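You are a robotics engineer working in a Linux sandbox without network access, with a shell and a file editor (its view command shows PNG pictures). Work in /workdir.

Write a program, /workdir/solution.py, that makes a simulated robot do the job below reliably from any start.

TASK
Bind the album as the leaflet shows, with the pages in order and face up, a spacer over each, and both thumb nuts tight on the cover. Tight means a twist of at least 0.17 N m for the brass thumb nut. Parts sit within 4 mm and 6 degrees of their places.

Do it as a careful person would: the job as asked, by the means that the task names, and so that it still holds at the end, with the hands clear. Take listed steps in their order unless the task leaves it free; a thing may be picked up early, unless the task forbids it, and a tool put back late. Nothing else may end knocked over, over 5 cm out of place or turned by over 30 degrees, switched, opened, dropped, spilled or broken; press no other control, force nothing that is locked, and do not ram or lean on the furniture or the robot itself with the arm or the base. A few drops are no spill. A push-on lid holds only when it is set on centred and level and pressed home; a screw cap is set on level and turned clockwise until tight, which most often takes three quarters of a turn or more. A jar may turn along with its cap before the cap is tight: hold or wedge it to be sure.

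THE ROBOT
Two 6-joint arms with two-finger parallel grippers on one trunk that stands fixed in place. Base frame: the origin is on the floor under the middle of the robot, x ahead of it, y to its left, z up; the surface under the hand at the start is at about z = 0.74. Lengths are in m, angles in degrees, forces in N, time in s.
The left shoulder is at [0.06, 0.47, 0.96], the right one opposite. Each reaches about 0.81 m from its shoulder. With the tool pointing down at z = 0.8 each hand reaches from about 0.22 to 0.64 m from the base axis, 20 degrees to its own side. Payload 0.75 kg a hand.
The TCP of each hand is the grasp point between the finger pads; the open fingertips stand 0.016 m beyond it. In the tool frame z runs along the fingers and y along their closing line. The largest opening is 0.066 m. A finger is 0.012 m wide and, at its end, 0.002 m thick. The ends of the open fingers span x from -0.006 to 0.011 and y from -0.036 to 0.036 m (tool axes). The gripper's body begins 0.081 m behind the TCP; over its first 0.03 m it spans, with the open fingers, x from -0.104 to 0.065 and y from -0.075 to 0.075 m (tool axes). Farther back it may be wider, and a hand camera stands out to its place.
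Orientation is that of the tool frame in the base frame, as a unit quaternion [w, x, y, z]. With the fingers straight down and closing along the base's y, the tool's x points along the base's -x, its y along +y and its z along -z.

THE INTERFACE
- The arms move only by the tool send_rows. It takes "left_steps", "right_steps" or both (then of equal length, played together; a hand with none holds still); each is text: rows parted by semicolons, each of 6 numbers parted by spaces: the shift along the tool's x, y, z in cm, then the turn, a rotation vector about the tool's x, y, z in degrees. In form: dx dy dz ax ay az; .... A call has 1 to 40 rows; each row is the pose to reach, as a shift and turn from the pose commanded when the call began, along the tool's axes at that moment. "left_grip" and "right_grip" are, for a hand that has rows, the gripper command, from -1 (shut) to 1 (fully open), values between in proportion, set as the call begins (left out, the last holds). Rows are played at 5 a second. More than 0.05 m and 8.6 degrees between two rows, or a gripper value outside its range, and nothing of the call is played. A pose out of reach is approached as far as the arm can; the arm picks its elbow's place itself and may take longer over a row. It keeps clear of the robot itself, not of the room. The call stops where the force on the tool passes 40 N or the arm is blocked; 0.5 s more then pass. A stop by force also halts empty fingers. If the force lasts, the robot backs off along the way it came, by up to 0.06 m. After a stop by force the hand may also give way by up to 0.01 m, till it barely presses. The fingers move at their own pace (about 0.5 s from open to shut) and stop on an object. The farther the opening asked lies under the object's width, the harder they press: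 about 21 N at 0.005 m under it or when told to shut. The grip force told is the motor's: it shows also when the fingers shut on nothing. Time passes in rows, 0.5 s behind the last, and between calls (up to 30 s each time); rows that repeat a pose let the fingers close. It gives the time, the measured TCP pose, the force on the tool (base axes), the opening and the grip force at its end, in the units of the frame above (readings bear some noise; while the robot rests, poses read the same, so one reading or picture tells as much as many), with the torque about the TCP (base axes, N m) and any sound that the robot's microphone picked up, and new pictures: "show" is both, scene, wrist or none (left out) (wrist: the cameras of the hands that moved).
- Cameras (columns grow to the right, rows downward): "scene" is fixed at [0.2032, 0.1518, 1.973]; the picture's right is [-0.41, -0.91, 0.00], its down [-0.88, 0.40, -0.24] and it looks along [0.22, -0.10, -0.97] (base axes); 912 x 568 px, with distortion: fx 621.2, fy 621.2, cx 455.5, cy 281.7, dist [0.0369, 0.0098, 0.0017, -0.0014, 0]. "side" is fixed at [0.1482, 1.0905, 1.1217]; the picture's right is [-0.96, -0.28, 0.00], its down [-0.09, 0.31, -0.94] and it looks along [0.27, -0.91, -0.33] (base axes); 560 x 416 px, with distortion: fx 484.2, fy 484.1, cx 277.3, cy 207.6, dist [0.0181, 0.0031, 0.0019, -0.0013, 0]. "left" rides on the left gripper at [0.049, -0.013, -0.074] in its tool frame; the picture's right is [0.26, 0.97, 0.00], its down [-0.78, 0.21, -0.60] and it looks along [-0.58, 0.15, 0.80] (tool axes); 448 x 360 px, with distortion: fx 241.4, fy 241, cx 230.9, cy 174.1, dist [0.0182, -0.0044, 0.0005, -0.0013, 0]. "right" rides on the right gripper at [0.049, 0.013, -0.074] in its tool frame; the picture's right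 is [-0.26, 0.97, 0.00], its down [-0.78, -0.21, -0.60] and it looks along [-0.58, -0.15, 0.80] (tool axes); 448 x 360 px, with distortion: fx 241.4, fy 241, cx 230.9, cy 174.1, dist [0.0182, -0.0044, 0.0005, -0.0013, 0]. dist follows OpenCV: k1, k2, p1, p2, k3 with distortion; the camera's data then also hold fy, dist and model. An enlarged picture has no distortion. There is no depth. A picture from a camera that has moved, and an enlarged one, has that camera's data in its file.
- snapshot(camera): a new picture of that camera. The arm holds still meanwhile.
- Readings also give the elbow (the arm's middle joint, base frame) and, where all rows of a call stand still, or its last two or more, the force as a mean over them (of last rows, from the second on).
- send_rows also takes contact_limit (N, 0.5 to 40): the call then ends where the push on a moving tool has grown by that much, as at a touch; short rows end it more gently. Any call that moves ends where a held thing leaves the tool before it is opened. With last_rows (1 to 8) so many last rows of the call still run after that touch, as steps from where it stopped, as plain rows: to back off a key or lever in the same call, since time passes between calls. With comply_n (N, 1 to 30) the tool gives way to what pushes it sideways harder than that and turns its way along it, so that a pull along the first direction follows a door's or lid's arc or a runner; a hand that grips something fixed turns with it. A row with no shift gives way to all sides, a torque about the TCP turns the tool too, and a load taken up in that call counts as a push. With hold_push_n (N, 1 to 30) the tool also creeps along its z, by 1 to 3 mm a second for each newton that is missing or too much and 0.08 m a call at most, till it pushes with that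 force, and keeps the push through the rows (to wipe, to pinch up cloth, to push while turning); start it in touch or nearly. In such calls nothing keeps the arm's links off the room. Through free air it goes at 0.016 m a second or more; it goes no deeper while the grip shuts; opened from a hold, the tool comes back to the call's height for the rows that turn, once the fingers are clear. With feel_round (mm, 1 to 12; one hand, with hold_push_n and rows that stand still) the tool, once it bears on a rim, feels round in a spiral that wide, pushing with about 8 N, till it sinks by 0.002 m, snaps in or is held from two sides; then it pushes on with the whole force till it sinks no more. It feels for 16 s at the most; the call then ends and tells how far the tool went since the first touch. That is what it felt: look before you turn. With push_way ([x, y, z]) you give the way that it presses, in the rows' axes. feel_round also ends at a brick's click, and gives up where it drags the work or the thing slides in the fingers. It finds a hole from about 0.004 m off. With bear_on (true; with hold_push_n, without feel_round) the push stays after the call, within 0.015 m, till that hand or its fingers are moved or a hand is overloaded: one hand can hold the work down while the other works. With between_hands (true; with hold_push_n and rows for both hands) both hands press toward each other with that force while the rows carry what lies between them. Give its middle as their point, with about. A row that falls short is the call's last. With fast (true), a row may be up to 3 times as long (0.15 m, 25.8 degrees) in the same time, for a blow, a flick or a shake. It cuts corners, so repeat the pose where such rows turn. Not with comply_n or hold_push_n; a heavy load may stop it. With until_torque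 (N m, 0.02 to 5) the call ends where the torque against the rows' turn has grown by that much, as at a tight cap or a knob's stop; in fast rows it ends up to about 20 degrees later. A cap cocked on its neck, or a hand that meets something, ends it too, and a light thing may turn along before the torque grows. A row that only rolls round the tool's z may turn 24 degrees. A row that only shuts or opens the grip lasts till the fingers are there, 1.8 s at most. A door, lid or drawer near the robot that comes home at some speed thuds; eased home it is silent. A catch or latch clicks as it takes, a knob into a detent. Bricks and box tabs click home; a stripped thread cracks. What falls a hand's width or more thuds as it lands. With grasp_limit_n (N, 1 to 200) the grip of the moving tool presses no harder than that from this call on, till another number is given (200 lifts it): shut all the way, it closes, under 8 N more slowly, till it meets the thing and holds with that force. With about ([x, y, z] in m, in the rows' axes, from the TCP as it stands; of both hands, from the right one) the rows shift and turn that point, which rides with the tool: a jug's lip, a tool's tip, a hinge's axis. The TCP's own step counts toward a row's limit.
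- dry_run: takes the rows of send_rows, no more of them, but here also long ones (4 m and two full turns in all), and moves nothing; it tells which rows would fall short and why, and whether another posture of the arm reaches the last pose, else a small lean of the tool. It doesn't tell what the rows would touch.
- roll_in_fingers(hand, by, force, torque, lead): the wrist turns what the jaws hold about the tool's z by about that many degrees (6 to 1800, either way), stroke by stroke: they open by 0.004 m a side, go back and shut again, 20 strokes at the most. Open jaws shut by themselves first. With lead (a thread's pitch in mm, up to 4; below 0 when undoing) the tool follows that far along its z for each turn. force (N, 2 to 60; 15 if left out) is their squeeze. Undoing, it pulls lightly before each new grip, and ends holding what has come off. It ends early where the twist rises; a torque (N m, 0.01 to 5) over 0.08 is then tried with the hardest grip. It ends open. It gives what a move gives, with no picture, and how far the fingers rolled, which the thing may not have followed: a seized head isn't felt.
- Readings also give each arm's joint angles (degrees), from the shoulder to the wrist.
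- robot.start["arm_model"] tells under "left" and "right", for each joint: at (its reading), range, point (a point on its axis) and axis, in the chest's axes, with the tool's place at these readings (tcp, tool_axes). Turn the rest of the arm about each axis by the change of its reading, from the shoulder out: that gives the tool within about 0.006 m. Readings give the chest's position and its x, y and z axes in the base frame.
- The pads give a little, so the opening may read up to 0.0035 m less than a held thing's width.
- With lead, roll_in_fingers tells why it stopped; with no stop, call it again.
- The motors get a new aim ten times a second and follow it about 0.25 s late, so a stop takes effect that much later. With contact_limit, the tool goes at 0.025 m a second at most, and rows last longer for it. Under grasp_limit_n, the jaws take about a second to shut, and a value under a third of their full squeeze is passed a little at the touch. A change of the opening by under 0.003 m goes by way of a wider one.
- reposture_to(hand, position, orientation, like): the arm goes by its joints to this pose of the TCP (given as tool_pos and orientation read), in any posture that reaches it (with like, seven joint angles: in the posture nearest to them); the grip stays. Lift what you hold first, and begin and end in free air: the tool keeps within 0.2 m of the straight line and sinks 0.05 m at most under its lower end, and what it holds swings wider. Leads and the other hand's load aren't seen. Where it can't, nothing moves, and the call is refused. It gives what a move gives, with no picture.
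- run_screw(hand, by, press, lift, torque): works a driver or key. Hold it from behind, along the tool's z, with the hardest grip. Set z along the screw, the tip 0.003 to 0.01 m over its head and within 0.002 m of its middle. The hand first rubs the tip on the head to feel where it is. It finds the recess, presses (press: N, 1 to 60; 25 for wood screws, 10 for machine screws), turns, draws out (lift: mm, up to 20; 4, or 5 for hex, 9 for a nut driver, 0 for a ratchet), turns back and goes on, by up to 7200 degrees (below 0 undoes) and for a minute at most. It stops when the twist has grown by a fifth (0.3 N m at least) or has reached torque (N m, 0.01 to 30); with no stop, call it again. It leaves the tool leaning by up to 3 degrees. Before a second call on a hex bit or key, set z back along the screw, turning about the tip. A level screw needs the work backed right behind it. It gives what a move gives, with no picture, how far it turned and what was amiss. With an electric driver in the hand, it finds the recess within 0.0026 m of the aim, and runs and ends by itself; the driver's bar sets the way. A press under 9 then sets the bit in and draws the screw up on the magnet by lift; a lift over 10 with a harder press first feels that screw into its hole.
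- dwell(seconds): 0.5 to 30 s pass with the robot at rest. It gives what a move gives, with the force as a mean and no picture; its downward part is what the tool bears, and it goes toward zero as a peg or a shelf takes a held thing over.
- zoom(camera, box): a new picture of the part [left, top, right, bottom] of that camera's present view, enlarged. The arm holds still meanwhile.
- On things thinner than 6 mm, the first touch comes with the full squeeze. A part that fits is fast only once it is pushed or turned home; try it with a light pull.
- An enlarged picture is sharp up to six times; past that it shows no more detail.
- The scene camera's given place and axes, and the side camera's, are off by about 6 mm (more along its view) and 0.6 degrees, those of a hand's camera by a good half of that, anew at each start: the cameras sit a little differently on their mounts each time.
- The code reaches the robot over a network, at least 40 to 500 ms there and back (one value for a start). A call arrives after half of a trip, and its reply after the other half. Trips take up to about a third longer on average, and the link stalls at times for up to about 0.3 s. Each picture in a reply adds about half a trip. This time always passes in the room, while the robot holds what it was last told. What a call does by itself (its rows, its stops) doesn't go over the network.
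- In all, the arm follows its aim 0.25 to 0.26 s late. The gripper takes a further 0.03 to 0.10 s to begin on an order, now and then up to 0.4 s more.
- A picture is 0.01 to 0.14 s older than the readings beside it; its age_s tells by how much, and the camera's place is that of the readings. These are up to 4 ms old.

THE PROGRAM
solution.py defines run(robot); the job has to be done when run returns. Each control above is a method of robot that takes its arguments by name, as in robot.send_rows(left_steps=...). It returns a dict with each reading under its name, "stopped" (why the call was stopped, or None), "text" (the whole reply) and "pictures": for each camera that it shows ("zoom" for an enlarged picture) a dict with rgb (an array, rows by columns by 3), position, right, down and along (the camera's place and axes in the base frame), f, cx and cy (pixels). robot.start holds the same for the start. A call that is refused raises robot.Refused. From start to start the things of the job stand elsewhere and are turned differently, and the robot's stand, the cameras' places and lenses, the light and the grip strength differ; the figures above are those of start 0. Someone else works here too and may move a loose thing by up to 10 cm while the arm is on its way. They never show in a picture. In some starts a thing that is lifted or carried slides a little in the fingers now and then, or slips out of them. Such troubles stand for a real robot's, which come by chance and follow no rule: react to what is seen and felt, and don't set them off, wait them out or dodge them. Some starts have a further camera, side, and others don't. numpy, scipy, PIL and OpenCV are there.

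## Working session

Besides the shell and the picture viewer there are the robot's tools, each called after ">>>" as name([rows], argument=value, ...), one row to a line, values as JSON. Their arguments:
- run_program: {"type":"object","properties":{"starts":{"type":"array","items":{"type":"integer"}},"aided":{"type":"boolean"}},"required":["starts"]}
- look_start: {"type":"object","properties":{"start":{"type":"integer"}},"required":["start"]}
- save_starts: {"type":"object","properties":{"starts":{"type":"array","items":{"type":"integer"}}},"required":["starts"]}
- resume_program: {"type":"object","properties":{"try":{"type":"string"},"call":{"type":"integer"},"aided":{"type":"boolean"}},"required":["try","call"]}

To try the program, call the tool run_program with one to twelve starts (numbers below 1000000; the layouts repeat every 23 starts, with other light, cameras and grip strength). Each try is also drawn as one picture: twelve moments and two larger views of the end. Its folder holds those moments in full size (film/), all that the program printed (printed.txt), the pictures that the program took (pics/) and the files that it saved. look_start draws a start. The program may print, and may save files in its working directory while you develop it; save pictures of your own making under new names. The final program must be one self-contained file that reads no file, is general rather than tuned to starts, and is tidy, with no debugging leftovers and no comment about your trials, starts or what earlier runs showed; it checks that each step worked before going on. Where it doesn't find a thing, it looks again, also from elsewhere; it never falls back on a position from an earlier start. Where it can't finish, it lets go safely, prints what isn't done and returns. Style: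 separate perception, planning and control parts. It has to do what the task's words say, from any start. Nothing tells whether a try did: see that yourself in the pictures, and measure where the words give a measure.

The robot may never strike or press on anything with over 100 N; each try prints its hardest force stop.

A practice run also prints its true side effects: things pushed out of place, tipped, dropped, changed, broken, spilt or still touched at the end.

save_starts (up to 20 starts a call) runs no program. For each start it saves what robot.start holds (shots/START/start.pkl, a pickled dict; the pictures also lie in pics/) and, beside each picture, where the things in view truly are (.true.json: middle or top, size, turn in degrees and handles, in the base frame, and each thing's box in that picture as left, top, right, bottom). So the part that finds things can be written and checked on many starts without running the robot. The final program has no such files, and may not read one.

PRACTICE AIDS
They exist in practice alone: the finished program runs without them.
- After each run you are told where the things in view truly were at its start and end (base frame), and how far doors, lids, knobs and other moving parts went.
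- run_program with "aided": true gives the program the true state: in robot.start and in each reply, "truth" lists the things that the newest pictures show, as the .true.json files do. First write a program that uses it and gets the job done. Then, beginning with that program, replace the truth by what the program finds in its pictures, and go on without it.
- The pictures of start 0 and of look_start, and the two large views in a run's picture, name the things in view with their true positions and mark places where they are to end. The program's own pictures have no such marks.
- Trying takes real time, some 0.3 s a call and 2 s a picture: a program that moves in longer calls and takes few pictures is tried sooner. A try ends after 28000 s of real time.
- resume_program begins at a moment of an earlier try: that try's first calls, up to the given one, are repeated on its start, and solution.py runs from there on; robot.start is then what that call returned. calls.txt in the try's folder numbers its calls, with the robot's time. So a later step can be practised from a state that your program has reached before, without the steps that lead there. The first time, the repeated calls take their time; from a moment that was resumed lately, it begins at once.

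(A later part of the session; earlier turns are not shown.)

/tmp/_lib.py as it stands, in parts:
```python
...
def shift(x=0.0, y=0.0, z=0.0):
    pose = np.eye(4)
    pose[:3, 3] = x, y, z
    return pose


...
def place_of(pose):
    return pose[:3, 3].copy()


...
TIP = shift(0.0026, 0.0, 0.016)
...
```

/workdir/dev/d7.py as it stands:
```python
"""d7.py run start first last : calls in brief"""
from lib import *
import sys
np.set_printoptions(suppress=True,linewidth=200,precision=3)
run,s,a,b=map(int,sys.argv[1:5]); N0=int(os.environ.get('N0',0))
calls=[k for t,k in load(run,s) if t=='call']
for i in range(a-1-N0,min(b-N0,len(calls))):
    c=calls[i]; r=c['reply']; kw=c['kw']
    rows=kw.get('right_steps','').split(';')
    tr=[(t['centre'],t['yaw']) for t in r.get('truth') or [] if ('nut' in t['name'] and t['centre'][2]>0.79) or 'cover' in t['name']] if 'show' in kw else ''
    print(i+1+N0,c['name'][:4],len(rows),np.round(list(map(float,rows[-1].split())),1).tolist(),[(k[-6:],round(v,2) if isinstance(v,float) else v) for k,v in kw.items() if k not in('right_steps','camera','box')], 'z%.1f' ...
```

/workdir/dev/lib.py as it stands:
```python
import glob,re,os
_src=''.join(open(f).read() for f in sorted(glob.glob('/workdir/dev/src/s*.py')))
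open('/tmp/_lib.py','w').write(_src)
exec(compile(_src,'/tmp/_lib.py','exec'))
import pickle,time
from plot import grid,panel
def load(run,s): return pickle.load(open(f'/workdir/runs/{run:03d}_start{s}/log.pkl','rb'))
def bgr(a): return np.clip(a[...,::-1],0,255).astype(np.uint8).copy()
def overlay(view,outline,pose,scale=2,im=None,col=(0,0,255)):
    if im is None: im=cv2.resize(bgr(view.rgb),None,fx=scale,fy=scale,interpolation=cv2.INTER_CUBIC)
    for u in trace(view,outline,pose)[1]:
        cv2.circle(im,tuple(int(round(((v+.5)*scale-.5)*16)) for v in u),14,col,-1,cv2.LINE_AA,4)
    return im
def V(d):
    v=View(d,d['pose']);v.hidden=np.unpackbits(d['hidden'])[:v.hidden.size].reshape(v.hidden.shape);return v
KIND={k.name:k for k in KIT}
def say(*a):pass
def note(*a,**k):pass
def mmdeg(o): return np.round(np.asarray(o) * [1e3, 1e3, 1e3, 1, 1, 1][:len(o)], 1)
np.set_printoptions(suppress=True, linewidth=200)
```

```bash
cd /workdir; grep -E "^\[(51[7-9]|52[0-9]|53[0-4])\]" runs/037_start5/say.txt | cut -c1-170; echo; grep -E "^\[(53[4-9]|54[0-4]|69[0-9]|70[0-9])\]" runs/037_start6/say.txt | cut -c1-170; for s in 4 5 6; do grep -m1 closed runs/037_start$s/say.txt; done; cat dev/src/s3x_sight.py
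```

```text
[517] CHECKPOINT checking a nut
[518] cover share 0.77 [-3.9 -1.  -1.6 -0.1 -0.2  3.9]
[520] find nut share 0.96 [ 1.4 -0.7 68.9 -0.  -0.  -0. ]
[520] TROUBLE checking a nut the nut does not sit on the cover 
[524] map album 0.79 [  15.8 -159.4    0.9    0.     0.   179.7]
[524] map 0 of 0 []
[525] cover share 0.60 [-0.1 -0.3 -1.5  0.   0.1  0.1]
[527] find nut share 0.19 [ 1.8  4.  66.1  0.   0.   0. ]
[527] TROUBLE checking a nut the nut does not sit on the cover 
[531] map album 0.77 [ 0.1  0.2  1.5  0.   0.  -0.1]
[531] map 0 of 0 []
[532] cover share 0.57 [-0.1 -0.1  0.1 -0.   0.1  0. ]
[534] find nut share 0.25 [ 1.4  4.6 65.2 -0.   0.  -0. ]
[534] TROUBLE checking a nut the nut does not sit on the cover 

[534] stroke 0.12 False 300 [3.7, 3.3, 20.6] 0.0211 [0.13, -0.02, 0.06] z 64.2
[537] regrip share 0.99 [-1.6 -1.5  0.3]
[537]   miss [ 1.9 -1.6 -5.2 -0.   0.2  0. ]
[538] regrip share 0.94 [ 0.2 -0.1  0.3]
[538]   miss [ 0.6  0.7  0.2  0.1 -0.2  0. ]
[540] gripped 0.0227
[542] stopped right stopped in row 14 (right hand): the torque grew by the amount asked; the commanded pose is now the measured one
[542] stroke 0.12 True 272 [4.8, 4.4, 18.1] 0.0211 [0.02, 0.11, -0.26] z 63.7
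[544] regrip share 0.23 [-2.7 -1.5  0. ]
[544] TROUBLE fastening a nut the nut is not on its post 
[690] held nut share 1.00 [-0.  -0.   0.1 -0.  -0.   0. ]
[690] cover share 0.67 [-0.4 -0.   0.7  0.   0.   0.1]
[690] nut rel [-0.16 -0.66 68.29 -0.31 -0.08 -0.5 ]
[692] stroke 0.12 False 200 [0.4, 0.4, 8.5] 0.0211 [0.04, 0.0, 0.08] z 73.7
[695] regrip share 0.30 [ 2.6 -4.3 -0. ]
[695] TROUBLE fastening a nut the nut is not on its post 
[699] map album 0.75 [ -46.7 -138.6   -1.4    0.     0.   179.6]
[699] map 0 of 0 []
[700] cover share 0.43 [-2.  -6.8 -0.1 -0.1  0.  -1.7]
[700] TROUBLE fastening a nut the album is not where it was 
[704] map album 0.75 [ 0.   0.1  0.   0.   0.  -0. ]
[704] map 0 of 0 []
[705] cover share 0.46 [ -2.8 -12.6  -0.7  -0.    0.1  -0.3]
[707] find nut share 0.26 [-1.4  3.  65.   0.   0.  -0. ]
[709] map album 0.77 [ 2.8 12.7  0.7  0.   0.   0.3]
[709] map 0 of 1 []
[12] closed 0.0331 32.9 off [-0.5  0.1 -0.2 -0.3  0.1 -0.1]
[12] closed 0.0288 33.2 off [-1.  -0.   0.  -0.   0.2  0.1]
[12] closed 0.0038 33.2 off [ 0.6  0.1  0.2  0.   0.3 -0. ]


# =============================================================================
# Perception: close views of single parts
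# =============================================================================

def best_of(fits):
    """The best of some pairs of a pose and its quality."""
    return max(fits, key=lambda fit: fit[1])


def spot(view, thing, spread):
    """Finds a lying thing near its pose, else farther off and turned any way; gives its pose and a quality."""
    kind, z = thing.kind, thing.pose[2, 3]

    def refined(guess, half):
        yaws = yaw_of(guess.pose) + (np.arange(-9, 10, 3) if kind.period else np.zeros(1))
        match = search(view, kind, guess.middle, (half, half), yaws, z=z)[0]
        pose, share = fit_outline(view, kind.outline, match.pose, LYING if view.levelled else UNSURE, (4, 2.5, 1.5, 1.5))
        return pose, match.score + share

    best = refined(thing, spread)
    if best[1] < 1.45:
        best = best_of([best, refined(search(view, kind, thing.middle, (0.08, 0.08), z=z)[0], 0.008)])
    return best


def sight_album(view, guess, count, reach):
    """Finds the album by all its edges, then the posts finely; gives its pose and the share of edges met."""
    others = view.blocks

    def stack_at(pose):
        view.blocks = others + [block(kind, pose @ shift(z=level_of(index)), -0.3)
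                                for index, kind in enumerate(STACK[:count])]
        return pose

    whole, core = album_outline(count, True), album_outline(count, False)
    lean = 0.15 if view.levelled else 1.0
    pose = seek_outline(view, whole, stack_at(flat(*guess[:2, 3], yaw_of(guess))), (reach, reach, 0))
    pose, share = fit_outline(view, whole, stack_at(pose), (2 * MM, 2 * MM, lean * 3 * MM, lean, lean, 2), (4, 2.5, 1.5))
    pose, _ = fit_outline(view, core, stack_at(pose), [0.3 * MM] * 3 + [0.05, 0.05, 0.2], (2, 1.5, 1.5))
    view.blocks = others
    return pose, share


def sight_part(view, kind, guess, reach, held):
    """Finds a part at the posts, which may have tipped or slid in the fingers; these hide some of it."""
    x = kind.grips[0][0][0] / MM
    view.blocks = [(guess, (x - 25, -20, kind.thickness / MM + 0.5), (x + 25, 20, 90))] if held else []
    lean = 0.3 if kind is SPACER else 1.5
    doubt = (3 * MM, 3 * MM, 3 * MM, lean, lean, 1.5)

    def fitted(pose, far):
        if far:
            pose = seek_outline(view, kind.outline, pose, (far, far, far / 2))
        pose, share = fit_outline(view, kind.outline, pose, doubt, (5, 3, 2, 1.5, 1.5))
        return pose, share - np.clip(length(offset(guess, pose)[:3]) / MM - 2, 0, 5) / 60

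    fits = [fitted(guess, 0), fitted(guess, reach)]
    if best_of(fits)[1] < 0.9:
        fits += [fitted(guess @ shift(x * MM) @ turn(y=tip) @ shift(-x * MM), 6 * MM) for tip in (-4, 0, 3, 6, 10)]
    if best_of(fits)[1] < 0.75 and held:
        fits += [fitted(guess @ turn(x=roll), 25 * MM) for roll in (-5, 0, 5)]
    if best_of(fits)[1] < 0.93:
        fits += [fitted(pose, far) for pose, _ in sorted(fits, key=lambda fit: -fit[1])[:4] for far in (0, 5 * MM)]
    return best_of(fits)


def sight_cover(view, guess, reach, yaws):
    """Finds the cover on the stack, starting from several turns; its height is known to a tenth of the reach."""
    doubt = (3 * MM, 3 * MM, reach / 10, 0.4, 0.4, 2)
    poses = [seek_outline(view, COVER.outline, guess @ turn(z=yaw), (reach, reach, reach / 5)) for yaw in yaws]
    return best_of(fit_outline(view, COVER.outline, pose, doubt, (4, 2.5, 1.5, 1.5)) for pose in poses)


def sight_post(view, foot):
    """Finds the end of a post that stands out of the cover."""
    end = Outline().rod(0, 0, 2.38, np.arange(66.5, 72.5, 0.5)).loop(ring(0, 0, 2.2, 12), 72.8, side=-1)
    return fit_outline(view, end, foot, (MM, MM, 0.01 * MM, 0.01, 0.01, 0.01), (4, 2.5, 1.5, 1.5))


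def sight_nut(view, guess, reach, rise):
    """Finds a nut whose lean is known and whose height is known to about a rise."""
    pose = seek_outline(view, NUT.outline, guess, (reach, reach, rise))
    return fit_outline(view, NUT.outline, pose, (3 * MM, 3 * MM, rise / 2, 0.05, 0.05, 0.01), (4, 2.5, 1.5, 1.5))
```

```bash
cd /workdir/dev; cat d2.py | head -40; python d2.py 37 6 537 544 695; python d7.py 37 6 540 544;  python d7.py 37 6 690 695
```

```text
"""d2.py run start call... : pictures noted at these calls, with overlays"""
from lib import *
import sys
run,s=int(sys.argv[1]),int(sys.argv[2]);want=list(map(int,sys.argv[3:]))
L=load(run,s);n=int(os.environ.get('N0',0));out=[]
for tag,d in L:
    if tag=='call': n+=1;continue
    if n in want and 'view' in d:
        v=V(d['view']);sc=520/v.size[0];im=None
        if tag=='sight': im=overlay(v,KIND[d['kind']].outline,d['part'],sc)
        elif tag=='look': im=overlay(v,KIND[d['kind']].outline,d['pose'],sc)
        elif tag=='cover': im=overlay(v,COVER.outline,d['pose'],sc)
        elif tag=='nut': im=overlay(v,NUT.outline,d['pose'],sc)
        if im is None: im=cv2.resize(bgr(v.rgb),None,fx=sc,fy=sc)
        im=cv2.copyMakeBorder(im,0,60,0,0,0)[:420,:520];im=cv2.copyMakeBorder(im,0,420-len(im),0,520-im.shape[1],0)
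        cv2.putText(im,f'{n} {tag}',(5,20),0,.7,(0,255,255),2);out.append(im)
out=out[:9];out+=[0*out[0]]*(-len(out)%3)
cv2.imwrite('/tmp/a.png',np.vstack([np.hstack(out[i:i+3]) for i in range(0,len(out),3)]))
540 send 3 [-0.0, -0.0, 0.0, 0.0, -0.0, 0.0] [('t_grip', -1.0)] z68.8 [2.2, 2.0, 0.4] [0.14, 0.19, -0.03] 0.0227 33.4 
541 send 4 [-1.8, 0.8, 2.5, -1.9, -4.1, -0.4] [] z63.3 [4.8, 4.4, 18.1] [0.01, 0.06, -0.11] 0.0211 32.9 
542 send 14 [0.0, -0.0, 0.0, 0.0, -0.0, -61.0] [('torque', 0.12)] z62.6 [-2.5, 0.6, 1.4] [0.02, 0.11, -0.26] 0.0211 33.1 
543 send 2 [0.0, 0.0, 0.0, -0.0, -0.0, 0.0] [('t_grip', 0.52)] z63.1 [-0.9, -1.0, 1.5] [0.04, 0.0, -0.1] 0.0499 0.0 
544 send 13 [0.0, 0.0, 0.0, -0.0, 0.0, 88.1] [('show', 'wrist'), ('t_grip', 0.52)] z62.9 [-0.3, 0.5, 3.0] [-0.13, -0.18, -0.19] 0.0502 0.0 [([0.429, -0.361, 0.806], -95.0), ([0.403, -0.296, 0.814], -64.0)]
690 zoom 1 [] []  None None None None 
691 send 2 [0.3, 0.3, 0.5, -1.0, 0.6, -0.4] [] z73.4 [0.4, 0.4, 8.5] [0.01, 0.07, -0.02] 0.0211 32.8 
692 send 9 [-0.0, 0.0, 0.0, 0.0, -0.0, -158.7] [('torque', 0.12)] z73.3 [-2.0, 2.9, 9.6] [0.04, 0.0, 0.08] 0.0211 33.4 
693 send 3 [1.2, -0.5, -1.2, -0.6, 2.0, -2.3] [] z73.5 [-1.5, -0.5, 1.2] [0.05, -0.13, -0.1] 0.0211 33.5 
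694 send 3 [-0.0, -0.0, 0.0, 0.0, 0.0, 0.0] [('t_grip', 0.27)] z73.5 [2.4, 1.0, 0.2] [0.0, 0.07, 0.02] 0.0422 0.0 
695 send 14 [-0.0, 0.0, -0.0, 0.0, 0.0, 61.8] [('show', 'wrist'), ('t_grip', 0.52)] z73.5 [2.2, 1.3, 1.1] [-0.11, 0.02, -0.04] 0.0502 0.1 [([0.422, -0.362, 0.807], -108.0), ([0.464, -0.306, 0.813], 32.0), ([0.411, -0.293, 0.81], 99.0)]
```

View /tmp/a.png

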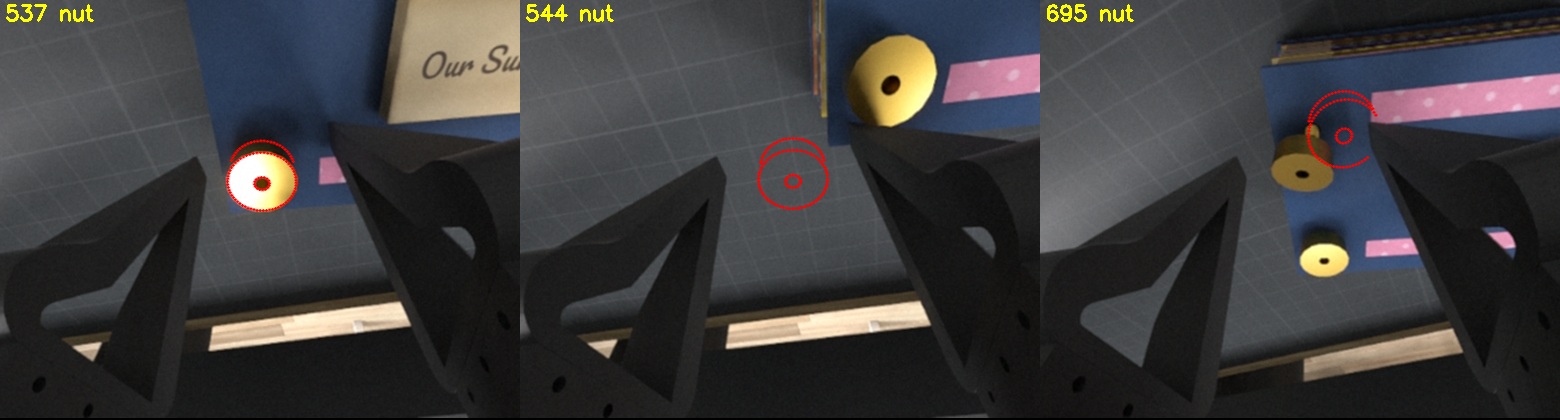

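```bash
cd /workdir/dev; python - <<'E'
from lib import *
np.set_printoptions(suppress=True,linewidth=200,precision=1)
calls=[k for t,k in load(37,6) if t=='call']
for i in list(range(684,696))+list(range(530,545)):
    r=calls[i-1]['reply']
    if 'right_tool_pos' not in r: 
        print(i,[(t['centre'],t['yaw']) for t in r.get('truth') or [] if ('nut' in t['name'] and t['centre'][2]>0.79) or 'cover' in t['name']]); continue
    w,x,y,z=r['right_orientation'];P=shift(*r['right_tool_pos']);P[:3,:3]=Rotation.from_quat([x,y,z,w]).as_matrix();P=P@TIP
    print(i,place_of(P)*1e3,'lean',P[:2,2]*57.3,r['right_joint angles'][-1],r['right_force'],[(t['centre'],t['yaw']) for t in r.get('truth') or [] if ('nut' in t['name'] and t['centre'][2]>0.79) or 'cover' in t['name']] if 'show' in calls[i-1]['kw'] else '')
E
```

```text
684 [ 471.2 -319.2  819.1] lean [ 3.4 -2.9] -51.0 [-0.6, -0.2, 1.1] 
685 [ 470.  -319.9  820.3] lean [ 3.2 -3.2] -51.2 [-2.0, -1.7, 1.0] 
686 [ 471.7 -320.3  821.1] lean [ 3.7 -2.9] -51.3 [0.8, 0.6, 3.0] 
687 [ 472.1 -320.4  821.3] lean [ 3.6 -2.9] -51.4 [0.2, -0.3, 2.2] 
688 [ 470.3 -319.4  820. ] lean [ 3.1 -2.9] -50.7 [-1.3, 0.1, 0.6] 
689 [ 469.9 -319.3  813.7] lean [ 3.1 -3. ] -50.7 [0.2, -0.9, 4.8] 
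690 [([0.422, -0.361, 0.807], -108.0), ([0.468, -0.32, 0.816], -130.0), ([0.411, -0.293, 0.81], 99.0)]
691 [ 470.  -319.3  813.5] lean [ 3.1 -2.8] -51.2 [0.4, 0.4, 8.5] 
692 [ 468.6 -303.5  813.3] lean [ 3.1 -2.4] 149.1 [-2.0, 2.9, 9.6] 
693 [ 468.5 -303.5  813.5] lean [ 3.  -2.6] 148.9 [-1.5, -0.5, 1.2] 
694 [ 469.  -302.9  813.5] lean [ 3.1 -2.3] 148.3 [2.4, 1.0, 0.2] 
695 [ 470.  -305.1  813.7] lean [ 3.1 -2.2] -149.7 [2.2, 1.3, 1.1] [([0.422, -0.362, 0.807], -108.0), ([0.464, -0.306, 0.813], 32.0), ([0.411, -0.293, 0.81], 99.0)]
530 [ 385.3 -258.1  809.9] lean [ 3.5 -2.6] -149.7 [1.1, 0.1, 2.0] [([0.404, -0.326, 0.806], -98.0), ([0.381, -0.261, 0.815], 176.0)]
531 [ 385.3 -257.9  809.8] lean [ 3.6 -2.5] -149.7 [1.2, 0.6, -0.4] 
532 [ 385.1 -257.3  809.7] lean [ 3.6 -2.4] -149.8 [1.8, 3.3, -0.4] 
533 [ 384.1 -257.8  804.9] lean [ 3.3 -2.5] -150.0 [3.7, 3.3, 20.6] 
534 [ 382.2 -257.   803. ] lean [ 3.1 -2.7] 149.5 [2.3, 1.0, 19.7] 
535 [ 382.2 -257.2  803.4] lean [ 3.1 -2.7] 149.4 [-0.5, 1.0, 2.0] 
536 [ 384.  -258.3  803.6] lean [ 3.4 -2.5] 149.4 [-1.1, -0.7, -0.1] 
537 [ 384.8 -259.5  803.8] lean [ 3.3 -2.5] -149.2 [0.4, 0.4, 0.1] [([0.403, -0.327, 0.806], -97.0), ([0.38, -0.262, 0.814], -137.0)]
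538 [ 383.8 -257.3  809.2] lean [ 3.6 -2.4] -148.7 [1.1, 0.1, 2.3] [([0.403, -0.327, 0.806], -97.0), ([0.38, -0.262, 0.814], -137.0)]
539 [ 383.2 -257.1  809. ] lean [ 3.5 -2.3] -148.9 [0.3, 0.7, 0.1] 
540 [ 384.2 -257.2  809. ] lean [ 3.6 -2.2] -148.9 [2.2, 2.0, 0.4] 
541 [ 383.1 -257.2  803.5] lean [ 3.2 -2.4] -149.0 [4.8, 4.4, 18.1] 
542 [ 381.  -257.2  802.5] lean [ 3.3 -2.6] 122.5 [-2.5, 0.6, 1.4] 
543 [ 381.3 -257.2  803. ] lean [ 3.3 -2.6] 121.9 [-0.9, -1.0, 1.5] 
544 [ 382.2 -257.1  803.1] lean [ 3.2 -2.5] -149.7 [-0.3, 0.5, 3.0] [([0.429, -0.361, 0.806], -95.0), ([0.403, -0.296, 0.814], -64.0)]
```

```bash
cd /workdir; grep -E "^\[(65[4-9]|6[678][0-9])\]" runs/037_start6/say.txt | grep -v settle | cut -c1-170; for s in 4 5 7; do grep -E "cover share|post share" runs/037_start$s/say.txt | head -12 | cut -c1-80; done
```

```text
[654] CHECKPOINT fastening a nut
[654] move nut left tilt -10  [0.527 0.112] -> (array([ 0.28 , -0.006]), -30)
[657] look left nut grid True quality 1.74 moved [ 5.5 14.8  0.   0.  -0.   0.1] err [ 2.1  0.2 -3.8 -0.2]
[658] look left nut grid True quality 1.80 moved [ 0.2  0.1  0.  -0.  -0.   0.1] err [ 1.9  0.4 -3.8 -0.3]
[660] grasp off [-0.8  0.3 -1.8  0.2  0.  -0. ]
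[661] closed 0.0227 32.8 off [ 0.   0.3 -1.8  0.2 -0.2  0.1]
[663] placed 0.0227 [-2.4  1.  -2.4  0.4  0.3 -0.2]
[665] move nut right tilt 0  [0.285 0.005] -> None
[669] look right nut grid True quality 1.76 moved [-8.6 -5.  -0.1 -0.   0.  -0.2] err [ 4.5  0.9  4.1 -3.9]
[670] look right nut grid True quality 1.77 moved [-0.6 -0.3 -0.1  0.  -0.   0.3] err [ 4.3  0.9  3.9 -4.3]
[672] grasp off [-0.2  0.8  1.7  0.3 -0.1  0.5]
[673] closed 0.0213 32.7 off [-0.   1.1  1.3  0.3 -0.3  0.5]
[674] cover share 0.59 [ 10.6  -5.1  -0.    0.   -0.1 -11.2]
[676] held nut share 1.00 [ 0.3  0.7 -0.6 -0.   0.   0. ]
[676] cover share 0.52 [ 0.4  0.3  0.1 -0.1 -0.1 -0.3]
[676] post share 0.00 [0.02 0.1  0.  ]
[676] nut rel [  0.25  -0.24 109.7   -0.01   0.12   0.15]
[678] held nut share 1.00 [-0.  -0.   0.1 -0.  -0.   0. ]
[678] cover share 0.69 [ 0.1  2.4  0.1 -0.2 -0.3  0.7]
[678] nut rel [ 2.67 -0.74 79.86 -0.06 -0.14 -0.63]
[689] plunged [-0.9  0.4 69.   0.   0.3 -0.4]
[356] sight cover share 0.94 0.80 rel [ 3.2  1.9 88.3 -0.4  0.8 -0.5] surprise [
[358] sight cover share 0.89 0.81 rel [ 0.9  0.3 78.5 -0.1 -0.3 -0.1] surprise [
[364] sight cover share 0.89 0.78 rel [-1.2  0.3 66.7  0.  -0.  -0.2] surprise [
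[366] sight cover share 0.88 0.76 rel [-1.  -0.2 61.6 -0.   0.1 -0.2] surprise [
[370] sight cover share 0.96 0.78 rel [-0.4 -0.7 59.7  0.1  0.8  0.2] surprise [
[393] cover share 0.82 [-2.7  1.8 -0.8 -0.  -0.1 -0.4]
[395] cover share 0.81 [-0.4 -1.2  0.4  0.2 -0.2  0.6]
[395] post share 0.93 [0.27 0.82 0.  ]
[397] cover share 0.70 [-0.3  0.4 -0.7 -0.1  0.   0.9]
[401] cover share 0.64 [ 0.1 -0.2 -0.1 -0.1  0.   0.1]
[489] cover share 0.68 [ 0.1 -0.9  1.3  0.2 -0.1 -1.2]
[491] cover share 0.63 [-0.1 -0.   0.2  0.  -0.1 -0.1]
[369] sight cover share 0.90 0.75 rel [ 1.7  2.3 87.  -1.3  0.1  0.2] surprise [
[371] sight cover share 0.89 0.67 rel [ 0.3  0.5 79.2 -0.3 -0.2 -0.7] surprise [
[375] sight cover share 0.88 0.66 rel [-0.7 -0.5 68.3 -0.1  0.1  0.4] surprise [
[377] sight cover share 0.83 0.64 rel [-1.4 -0.5 65.   0.6  3.2  0.7] surprise [
[381] sight cover share 0.94 0.65 rel [-0.4 -0.8 59.6 -0.   0.3 -0.1] surprise [
[389] cover share 0.82 [-2.3  1.4 -0.7  0.  -0.1 -0.7]
[391] cover share 0.82 [-0.2 -0.5  0.6  0.1 -0.4  0.5]
[391] post share 0.97 [-0.33  0.88  0.  ]
[393] cover share 0.63 [ 0.   0.4 -0.7 -0.  -0.   0.9]
[398] cover share 0.67 [-0.7  0.5  0.5 -0.  -0.1  0.4]
[425] cover share 0.67 [ 3.   1.8  0.7  0.1 -0.1 -2.1]
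[427] cover share 0.63 [-0.1  0.3  0.1 -0.1 -0.1 -0.3]
[321] sight cover share 0.93 0.70 rel [ 1.1 -1.  87.7 -0.8  0.3 -0.3] surprise [
[323] sight cover share 0.82 0.69 rel [ 1.8 -0.4 77.9 -0.5 -0.6 -0.2] surprise [
[332] sight cover share 0.87 0.70 rel [-0.1  0.3 68.3 -0.2  0.2 -0.2] surprise [
[334] sight cover share 0.82 0.66 rel [-0.7 -0.1 62.1 -0.   0.1 -0.1] surprise [
[338] sight cover share 0.83 0.64 rel [ 0.1 -0.4 59.5  0.   0.3  0.2] surprise [
[346] cover share 0.78 [-0.7  1.5  0.1 -0.1  0.1 -0.6]
[348] cover share 0.85 [-0.7 -0.7  0.   0.1 -0.1  0.7]
[348] post share 0.84 [-0.61  0.48  0.  ]
[350] cover share 0.71 [ 0.4 -0.3  0.5 -0.1  0.3 -0. ]
[353] cover share 0.85 [-0.2  0.4 -0.5 -0.1  0.2  0.3]
[409] cover share 0.68 [ 0.2 -0.9  0.2  0.1 -0.3 -2. ]
[411] cover share 0.60 [ 0.1  0.3  0.2 -0.1 -0.3 -0.2]
```

```bash
cd /workdir; cat dev/src/s2_vision.py dev/src/s3_find.py
```

```text
# =============================================================================
# Perception: cameras and the mat's grid
# =============================================================================

GRID = 0.0254


class View:
    """One picture, with its lens and the camera's pose."""

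    def __init__(self, picture, pose=None):
        self.rgb = picture["rgb"].astype(np.float32)
        self.focal = np.array([picture["f"], picture.get("fy", picture["f"])])
        self.centre = np.array([picture["cx"], picture["cy"]])
        self.dist = np.array(picture.get("dist", np.zeros(5)), float)
        self.size = np.array(self.rgb.shape[1::-1])
        self.pose = pose
        if pose is None:
            left, _, right = np.linalg.svd(np.c_[picture["right"], picture["down"], picture["along"]])
            self.pose = shift(*picture["position"])
            self.pose[:3, :3] = left @ right
        self.hidden = np.zeros(self.rgb.shape[:2], np.uint8)
        self.blocks = []
        self.levelled = False

    @property
    def eye(self):
        return place_of(self.pose)

    def project(self, points):
        local = (np.asarray(points) - self.eye) @ self.pose[:3, :3]
        x, y = (np.clip(local[..., i] / np.maximum(local[..., 2], 1e-3), -2, 2) for i in (0, 1))
        k1, k2, p1, p2, _ = self.dist
        r2 = x * x + y * y
        scale = 1 + k1 * r2 + k2 * r2 * r2
        return self.centre + self.focal * np.stack([x * scale + 2 * p1 * x * y + p2 * (r2 + 2 * x * x),
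                                                    y * scale + 2 * p2 * x * y + p1 * (r2 + 2 * y * y)], -1)

    def rays(self, pixels):
        """Lines of sight in the camera's own axes."""
        normal = ((np.asarray(pixels, float) - self.centre) / self.focal).reshape(-1, 1, 2)
        straight = cv2.undistortPoints(normal, np.eye(3), self.dist).reshape(-1, 2)
        return np.c_[straight, np.ones(len(straight))]

    def sees(self, pixels, margin=2):
        inside = ((pixels >= margin) & (pixels <= self.size - 1 - margin)).all(-1)
        at = np.clip(np.round(pixels), 0, self.size - 1).astype(int)
        return inside & (self.hidden[at[..., 1], at[..., 0]] == 0)

    def hide(self, points):
        """Marks the outline of some points as blocked from view."""
        cv2.fillConvexPoly(self.hidden, cv2.convexHull(self.project(points).astype(np.int32)), 1)

    def behind_blocks(self, points):
        """Which points lie behind one of the blocks, boxes given as (pose, corner, corner) in mm."""
        behind = np.zeros(len(points), bool)
        for pose, *corners in self.blocks:
            start = carry(inverse(pose), points)
            way = carry(inverse(pose), self.eye) - start
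            crossings = (np.array(corners)[:, None] * MM - start) / np.where(abs(way) < 1e-9, 1e-9, way)
            behind |= np.maximum(crossings.min(0).max(1), 0) < crossings.max(0).min(1)
        return behind

    def from_above(self, centre, half, pitch, z):
        """A level plane seen from above (columns along x), and what of it is in sight."""
        xs, ys = (np.arange(-n, n + 1) * pitch for n in np.ceil(np.asarray(half) / pitch))
        x, y = np.meshgrid(centre[0] + xs, centre[1] + ys)
        pixels = self.project(np.stack([x, y, np.full_like(x, z)], -1)).astype(np.float32)
        blur = max(0.3, 0.4 * pitch * self.focal[0] / length(self.eye - [*centre[:2], z]))
        image = cv2.remap(cv2.GaussianBlur(self.rgb, (0, 0), blur), pixels, None, cv2.INTER_LINEAR)
        return image, self.sees(pixels), np.array([x[0, 0], y[0, 0]])


def sample(image, pixels):
    return map_coordinates(image, [pixels[..., 1], pixels[..., 0]], order=1, mode="nearest")


def peak_offset(before, at, after):
    return np.clip(0.5 * (before - after) / np.minimum(before - 2 * at + after, -1e-9), -1, 1)


def thin_lines(view):
    """Pixels, normals and strengths of faint bright lines on a plain grey ground."""
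    grey = view.rgb.mean(2)
    level = np.log(grey + 8)
    y, x = np.mgrid[-10:11, -10:11]
    angles = np.arange(16) * np.pi / 16
    responses = []
    for angle in angles:
        across = (x * np.cos(angle) + y * np.sin(angle)) / 1.1
        bell = np.exp(-across ** 2 / 2 - (y * np.cos(angle) - x * np.sin(angle)) ** 2 / 32)
        kernel = (1 - across ** 2) * bell
        kernel -= bell * kernel.sum() / bell.sum()
        responses.append(cv2.filter2D(level, -1, (2 * kernel / abs(kernel).sum()).astype(np.float32)))
    responses = np.array(responses)
    best = responses.max(0)
    smooth = cv2.GaussianBlur(level, (0, 0), 1.0)
    colour = cv2.GaussianBlur(view.rgb, (0, 0), 1.5)
    window = np.ones((9, 9))
    plain = ((np.ptp(colour, axis=2) < 0.3 * (colour.max(2) + 8)) & (grey < 170) & (view.hidden == 0)
             & (cv2.dilate(smooth, window) - cv2.erode(smooth, window) < 0.42))
    plain[:5] = plain[-5:] = plain[:, :5] = plain[:, -5:] = False
    noise = 1.48 * np.median(abs(responses[::4][:, plain])) if plain.any() else 1.0
    rows, columns = np.nonzero(plain & (best > max(3.2 * noise, 0.012)))
    index, strength = responses[:, rows, columns].argmax(0), best[rows, columns]
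    angle = (index + peak_offset(responses[index - 1, rows, columns], strength,
                                 responses[(index + 1) % 16, rows, columns])) * np.pi / 16
    pixels, normals = np.c_[columns, rows], np.c_[np.cos(angle), np.sin(angle)]
    before, after = sample(best, pixels - normals), sample(best, pixels + normals)
    step = abs(sample(smooth, pixels - 3 * normals) - sample(smooth, pixels + 3 * normals))
    keep = (strength > before) & (strength > after) & (step < 1.2 * strength)
    pixels = pixels + normals * peak_offset(before, strength, after)[:, None]
    return pixels[keep], normals[keep], np.minimum(strength[keep], 0.08)


def pose_from_grid(view):
    """The camera's true turn and height from the mat's grid, or None if too little shows."""
    pixels, normals, weight = thin_lines(view)
    if len(pixels) < 200:
        return None
    rays = view.rays(pixels)
    axes = view.pose[:3, :3]
    steep = unit(rays) @ axes[2] < -0.3
    rays, normals, weight = rays[steep], normals[steep], weight[steep]
    planes = unit(np.cross(rays, np.c_[-normals[:, 1], normals[:, 0], 0 * weight]))
    for spread in np.repeat([0.15, 0.1, 0.06, 0.04, 0.04], 3):
        turned = planes @ axes.T
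        across = (abs(turned[:, 0]) <= abs(turned[:, 1])).astype(int)
        along = np.eye(3)[1 - across]
        miss = (turned * along).sum(1)
        step = solve(np.cross(turned, along), -miss, weight / (1 + (miss / spread) ** 2) ** 2, 1e-3)
        axes = turn(*np.degrees(step))[:3, :3] @ axes
    good = abs(miss) < 0.12
    rays, across, weight = rays[good], across[good], weight[good]
    sight, normal = rays @ axes.T, np.eye(3)[across]
    slope = -(sight * normal).sum(1) / sight[:, 2]
    spots = sight[:, :2] / sight[:, 2:] * (view.eye[2] - TABLE)
    away = length(spots - np.median(spots[sight[:, 2] <= np.median(sight[:, 2])], axis=0))
    near = weight / (1 + (away / 0.15) ** 4)
    heights = view.eye[2] - TABLE + np.arange(-0.02, 0.02, 0.0005)
    comb = (near * np.exp(2j * np.pi * np.outer(heights, slope) / GRID)) @ normal[:, :2]
    best = abs(comb).sum(1).argmax()
    eye = np.r_[-np.angle(comb[best]) / (2 * np.pi) * GRID, heights[best]]
    for spread, extent in np.repeat([(3, 0.15), (2, 0.2), (1.5, 0.3), (1, 0.5), (0.6, 1), (0.5, 1)], 2, axis=0):
        sight = rays @ axes.T
        ahead = (sight * normal).sum(1)
        line = np.round((eye[across] - ahead * eye[2] / sight[:, 2]) / GRID) * GRID
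        plane = normal * eye[2] + np.outer(line - eye[across], UP)
        scale = view.focal[0] / length((plane @ axes)[:, :2])
        miss = (plane * sight).sum(1) * scale
        slopes = np.c_[np.cross(sight, plane), -sight[:, 2:] * normal[:, :2], ahead] * scale[:, None]
        step = solve(slopes, -miss, weight / (1 + (away / extent) ** 4) / (1 + (miss / spread) ** 2) ** 2, 1.0)
        axes, eye = turn(*np.degrees(step[:3]))[:3, :3] @ axes, eye + step[3:]
    close = abs(miss) < 0.6
    view.grid_info = (int(close.sum()), round(close.mean(), 2), np.bincount(across[close], minlength=2))  # DEV
    if close.mean() < 0.5 or np.bincount(across[close], minlength=2).min() < 60:
        return None
    pose = shift(*view.eye[:2], TABLE + eye[2])
    pose[:3, :3] = axes
    return pose


def solve(slopes, values, weights, damping):
    """Weighted least squares."""
    normal = slopes.T @ (slopes * weights[:, None]) + damping * np.eye(slopes.shape[1])
    return np.linalg.solve(normal, slopes.T @ (weights * values))


# =============================================================================
# Perception: fitting outlines to edges
# =============================================================================

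def trace(view, outline, pose):
    """The outline's points in sight: places, pixels and normals in the picture."""
    points, tangents, facing = outline.seen_from(carry(inverse(pose), view.eye))
    points, tangents = carry(pose, points), tangents @ pose[:3, :3].T
    pixels = view.project(points)
    along = unit(view.project(points + 0.1 * MM * tangents) - pixels)
    keep = facing & view.sees(pixels) & ~view.behind_blocks(points)
    return points[keep], pixels[keep], np.c_[along[:, 1], -along[:, 0]][keep]


def edge_profiles(image, pixels, normals, steps):
    """How fast the colour changes along each normal, and how distinct that is, from 0 to 1."""
    tangents = np.c_[-normals[:, 1], normals[:, 0]]
    reach = np.r_[steps[0] - (steps[1] - steps[0]), steps, steps[-1] + (steps[1] - steps[0])]
    lines = pixels[:, None] + normals[:, None] * reach[:, None]
    colour = sum(cv2.remap(image, (lines + side * tangents[:, None]).astype(np.float32), None,
                           cv2.INTER_CUBIC, borderMode=cv2.BORDER_REPLICATE) for side in (-1.5, 0, 1.5)) / 3
    change = length(colour[:, 2:] - colour[:, :-2]) / (2 * (steps[1] - steps[0]))
    return change, change / (change + 0.04 * (colour[:, 1:-1].mean(2) + 40))


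def seek_outline(view, outline, pose, reach):
    """Shifts an outline, by up to three reaches along x, y and z, to where it meets most edges."""
    points, pixels, normals = trace(view, outline, pose)
    if len(points) < 12:
        return pose
    slopes = np.stack([((view.project(points + way * MM) - pixels) * normals).sum(1) / MM for way in np.eye(3)])
    pitch = 1.5 / abs(slopes).max(1)
    shifts = np.stack(np.meshgrid(*(step * np.arange(-(far // step), far // step + 1)
                                    for far, step in zip(reach, pitch))), -1).reshape(-1, 3)
    limit = int(np.dot(reach, abs(slopes)).max()) + 2
    _, sharp = edge_profiles(cv2.GaussianBlur(view.rgb, (0, 0), 1.2), pixels, normals, np.arange(-limit, limit + 1.0))
    score = sum(profile[np.round(shifts @ slope).astype(int) + limit] for profile, slope in zip(sharp, slopes.T))
    return shift(*shifts[(score / len(points) - 0.03 * (length(shifts) / max(reach)) ** 2).argmax()]) @ pose


def fit_outline(view, outline, pose, doubt, reaches=(6, 4, 2.5, 1.5, 1.5)):
    """Lays an outline on the picture's edges.

    doubt is how far the pose given may be off (three shifts, three turns).
    Gives the pose and the share of the outline that lies on an edge.
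    """
    image = cv2.GaussianBlur(view.rgb, (0, 0), 0.8)
    start, doubt, share = pose, np.asarray(doubt, float), 0.0
    for reach in reaches:
        points, pixels, normals = trace(view, outline, pose)
        if len(points) < 12:
            return start, 0.0
        steps = np.arange(-2 * reach, 2 * reach + 0.1, 0.5)
        change, sharp = edge_profiles(image, pixels, normals, steps)
        peaks = np.zeros_like(sharp)
        peaks[:, 1:-1] = sharp[:, 1:-1] * (change[:, 1:-1] >= np.maximum(change[:, :-2], change[:, 2:]))
        at = np.clip((peaks ** 2 * np.exp(-(steps / reach) ** 2 / 2)).argmax(1), 1, len(steps) - 2)
        each = np.arange(len(at))
        found = steps[at] + 0.5 * peak_offset(change[each, at - 1], change[each, at], change[each, at + 1])
        strength = peaks[each, at]
        local = carry(inverse(pose), points)
        slopes = np.stack([((view.project(carry(displaced(pose, 1e-3 * way), local)) - pixels)
                            * normals).sum(1) * 1e3 for way in np.diag(doubt)], 1)
        rows, pull = np.r_[slopes, np.eye(6)], offset(pose, start) / doubt
        miss = found
        for spread in (2 * reach, reach, reach / 2, reach / 3):
            weight = 2 * strength ** 2 / (1 + (miss / spread) ** 2) ** 2
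            step = solve(rows, np.r_[found, pull], np.r_[weight, np.ones(6)], 0.0)
            miss = found - slopes @ step
        pose = displaced(pose, step * doubt)
        share = np.mean((abs(miss) < 1.0) & (strength > 0.3))
    return pose, share


# =============================================================================
# Perception: finding parts
# =============================================================================

class Thing:
    """A part and where it lies."""

    def __init__(self, kind, pose, score=1.0):
        self.kind, self.pose, self.score = kind, pose, score
        self.top = kind.thickness
        self.held = False

    @property
    def middle(self):
        return carry(self.pose, self.kind.middle)

    @property
    def footprint(self):
        return carry(self.pose, np.c_[self.kind.body, 0 * self.kind.body[:, 0]])[:, :2]


def features(rgb):
    """Brightness and two colour differences, on a log scale."""
    r, g, b = np.moveaxis(np.log(np.asarray(rgb, np.float32) + 20), -1, 0)
    return np.stack([(r + g + b) / 3, 1.6 * (r - g), 1.1 * (b - g)])


def template(kind, paint, yaw, pitch):
    """A part from above with a rim of mat, and the mask of both."""
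    half = int((kind.radius + 8 * MM) / pitch) + 1
    fine = 3
    size = (2 * half + 1) * fine
    image, mask = np.full((size, size, 3), MAT, np.uint8), np.zeros((size, size), np.uint8)
    axes = turn(z=yaw)[:2, :2]

    def corners(polygon):
        return [np.round(((polygon - kind.middle[:2]) @ axes.T / pitch * fine + size // 2) * 8).astype(np.int32)]

    for polygon, colour in paint:
        cv2.fillPoly(image, corners(polygon * MM), colour, cv2.LINE_AA, 3)
    cv2.fillPoly(mask, corners(kind.body), 255, shift=3)
    cv2.polylines(mask, corners(kind.body), True, 255, int(14 * MM / pitch * fine), shift=3)
    image, mask = (cv2.resize(a, None, fx=1 / fine, fy=1 / fine, interpolation=cv2.INTER_AREA) for a in (image, mask))
    return features(cv2.GaussianBlur(image, (0, 0), 0.5)), mask.astype(np.float32) / 255


def search(view, kind, centre, half, yaws=None, count=1, z=TABLE):
    """The best matches of a kind whose middle lies in a box round a centre, best first."""
    pitch = min(4 * MM, kind.radius / 8, np.ptp(kind.body, axis=0).min() / 8)
    if yaws is None:
        yaws = np.arange(0, max(kind.period, 1), 7.5)
    border = int((kind.radius + 8 * MM) / pitch) + 1
    image, seen, corner = view.from_above(centre, np.asarray(half) + border * pitch, pitch, z + kind.thickness)
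    shape = [cv2.getOptimalDFTSize(n) for n in seen.shape]
    rows, columns = (n - 2 * border for n in seen.shape)
    picture = features(image)
    picture = (picture - features(MAT)[:, None, None]) * seen
    spectra = rfft2(np.r_[picture, [(picture ** 2).sum(0), seen]].astype(np.float32), shape)
    best, best_yaw = np.full((rows, columns), -1.0), np.zeros((rows, columns))
    for yaw, paint in itertools.product(yaws, kind.paints):
        model, mask = template(kind, paint, yaw, pitch)
        model = model - features(MAT)[:, None, None]
        own = rfft2(np.r_[model * mask, [(model ** 2).sum(0) * mask, mask]], shape).conj()
        sums = irfft2(np.r_[spectra * own[4], own[:4] * spectra[4], [(spectra[:3] * own[:3]).sum(0)]],
                      shape)[:, :rows, :columns]
        area = np.maximum(sums[4], 1.0)
        spread = np.maximum(sums[3] - (sums[:3] ** 2).sum(0) / area, 0) + 0.01 * area
        own_spread = np.maximum(sums[8] - (sums[5:8] ** 2).sum(0) / area, 0) + 0.01 * area
        match = (sums[9] - (sums[:3] * sums[5:8]).sum(0) / area) / np.sqrt(spread * own_spread)
        match -= 0.12 * length(np.moveaxis(sums[:3] - sums[5:8], 0, -1) * [0.5, 1, 1]) / area
        match *= np.minimum(1, area / mask.sum() / 0.6)
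        best_yaw[match > best] = yaw
        best = np.maximum(best, match)
    found = []
    for _ in range(count):
        row, column = np.unravel_index(best.argmax(), best.shape)
        middle = corner + pitch * (np.array([column, row]) + border)
        found.append(Thing(kind, flat(*middle, best_yaw[row, column], z) @ shift(*-kind.middle), best[row, column]))
        body = (found[-1].footprint - corner) / pitch - border
        cv2.fillPoly(best, [np.round(body).astype(np.int32)], -1.0)
    return found


def overlap(first, second):
    """The share of the smaller of two footprints that the other covers."""
    hulls = [cv2.convexHull(thing.footprint.astype(np.float32) / MM) for thing in (first, second)]
    return cv2.intersectConvexConvex(*hulls)[0] / min(map(cv2.contourArea, hulls))


class Table:
    """The mat's extent and the leaflet's stand, from a picture of the whole table."""

    PITCH, DEPTH, WIDTH = 4 * MM, 0.66, 1.26

    def __init__(self, view):
        image, seen, corner = view.from_above((0.55, 0.0), (0.45, 0.85), self.PITCH, TABLE)
        look = features(image)
        xs, ys = (corner[i] + self.PITCH * np.arange(seen.shape[1 - i]) for i in (0, 1))
        inner = np.outer(abs(ys) < 0.45, abs(xs - 0.52) < 0.18) & seen
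        dim = inner & (look[0] < np.percentile(look[0][inner], 60))
        look -= np.median(look[:, dim], axis=1)[:, None, None]
        grey = seen & (np.hypot(look[1], look[2]) < 0.25)
        mat = grey & (look[0] < 0.6)

        def rim(band, axis):
            return (mat & band).sum(axis) < 0.1 * (seen & band).sum(axis) - 0.5

        self.near = xs[rim((abs(ys) < 0.45)[:, None], 0) & (xs < 0.45)].max(initial=0.19)
        sides = rim((xs > self.near + 0.02) & (xs < self.near + self.DEPTH - 0.02), 1)
        right, left = ys[sides & (ys < -0.35)].max(initial=-1), ys[sides & (ys > 0.35)].min(initial=1)
        middle = np.mean([y for y, found in ((right + self.WIDTH / 2, right > -1), (left - self.WIDTH / 2, left < 1))
                          if found] or [0])
        self.right, self.left = max(right, middle - self.WIDTH / 2), min(left, middle + self.WIDTH / 2)
        far_half = np.outer((ys > self.right + 0.02) & (ys < self.left - 0.02),
                            (xs > self.near + 0.25) & (xs < self.near + self.DEPTH - 0.03))
        white = (far_half & grey & (look[0] > 0.7)).astype(np.uint8)
        blob = max(cv2.findContours(white, cv2.RETR_EXTERNAL, cv2.CHAIN_APPROX_SIMPLE)[0], key=cv2.contourArea)
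        filled = cv2.drawContours(0 * white, [blob], 0, 1, cv2.FILLED)
        sheet = cv2.findNonZero(cv2.morphologyEx(filled, cv2.MORPH_OPEN, np.ones((3, 3))))
        self.leaflet = cv2.convexHull(sheet)[:, 0] * self.PITCH + corner

    def holds(self, points, margin=0.0):
        x, y = points[..., 0], points[..., 1]
        return ((x > self.near + margin) & (x < self.near + self.DEPTH - margin)
                & (y > self.right + margin) & (y < self.left - margin))


def survey(view, table, wanted, known, ghosts=(), region=None):
    """Looks for parts all over the table or in a region, except where known things or proven ghosts lie."""
    centre, half = region or ((table.near + 0.29, (table.left + table.right) / 2), (0.31, table.WIDTH / 2))
    candidates = [thing for kind in dict.fromkeys(wanted)
                  for thing in search(view, kind, centre, half, count=KIT.count(kind) * 3 + 1)]
    wanted, found = list(wanted), []
    for thing in sorted(candidates, key=lambda thing: -thing.score - 2 * thing.kind.radius):
        if (thing.kind in wanted and thing.score > 0.5 and distance_to(table.leaflet, thing.middle) > 0
                and table.holds(thing.middle, -0.012 if thing.kind is NUT else 0.005)
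                and all(overlap(thing, other) < 0.5 for other in found + known)
                and sum(ghost.kind is thing.kind and overlap(thing, ghost) > 0.6 for ghost in ghosts) < 2):
            thing.pose = fit_outline(view, thing.kind.outline, thing.pose, LYING, (2, 1.5, 1))[0]
            wanted.remove(thing.kind)
            found.append(thing)
    return found


LYING = (4 * MM, 4 * MM, 0.3 * MM, 0.2, 0.2, 4.0)
UNSURE = (4 * MM, 4 * MM, 3 * MM, 2.0, 2.0, 4.0)


def camera_mount(view, opening):
    """Where a hand's camera truly sits, from a view, in the hand's frame, of its fingers."""
    outline = finger_outline(opening)
    _, pixels, normals = trace(view, outline, np.eye(4))
    dark = cv2.GaussianBlur(np.minimum(view.rgb.max(2), 110), (0, 0), 2)
    points = outline.rows[:, :3]
    steps = np.arange(-12, 12.1, 0.75) * MM
    shifts = np.array(list(itertools.product(steps, steps, steps[::4])))
    pixels = view.project(points + shifts[:, None])
    contrast = abs(sample(dark, pixels + 3 * normals) - sample(dark, pixels - 3 * normals)).sum(1)
    fingers, share = fit_outline(view, outline, shift(*shifts[contrast.argmax()]), [3 * MM] * 3 + [0.15] * 3)
    return inverse(fingers) @ view.pose, share
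```

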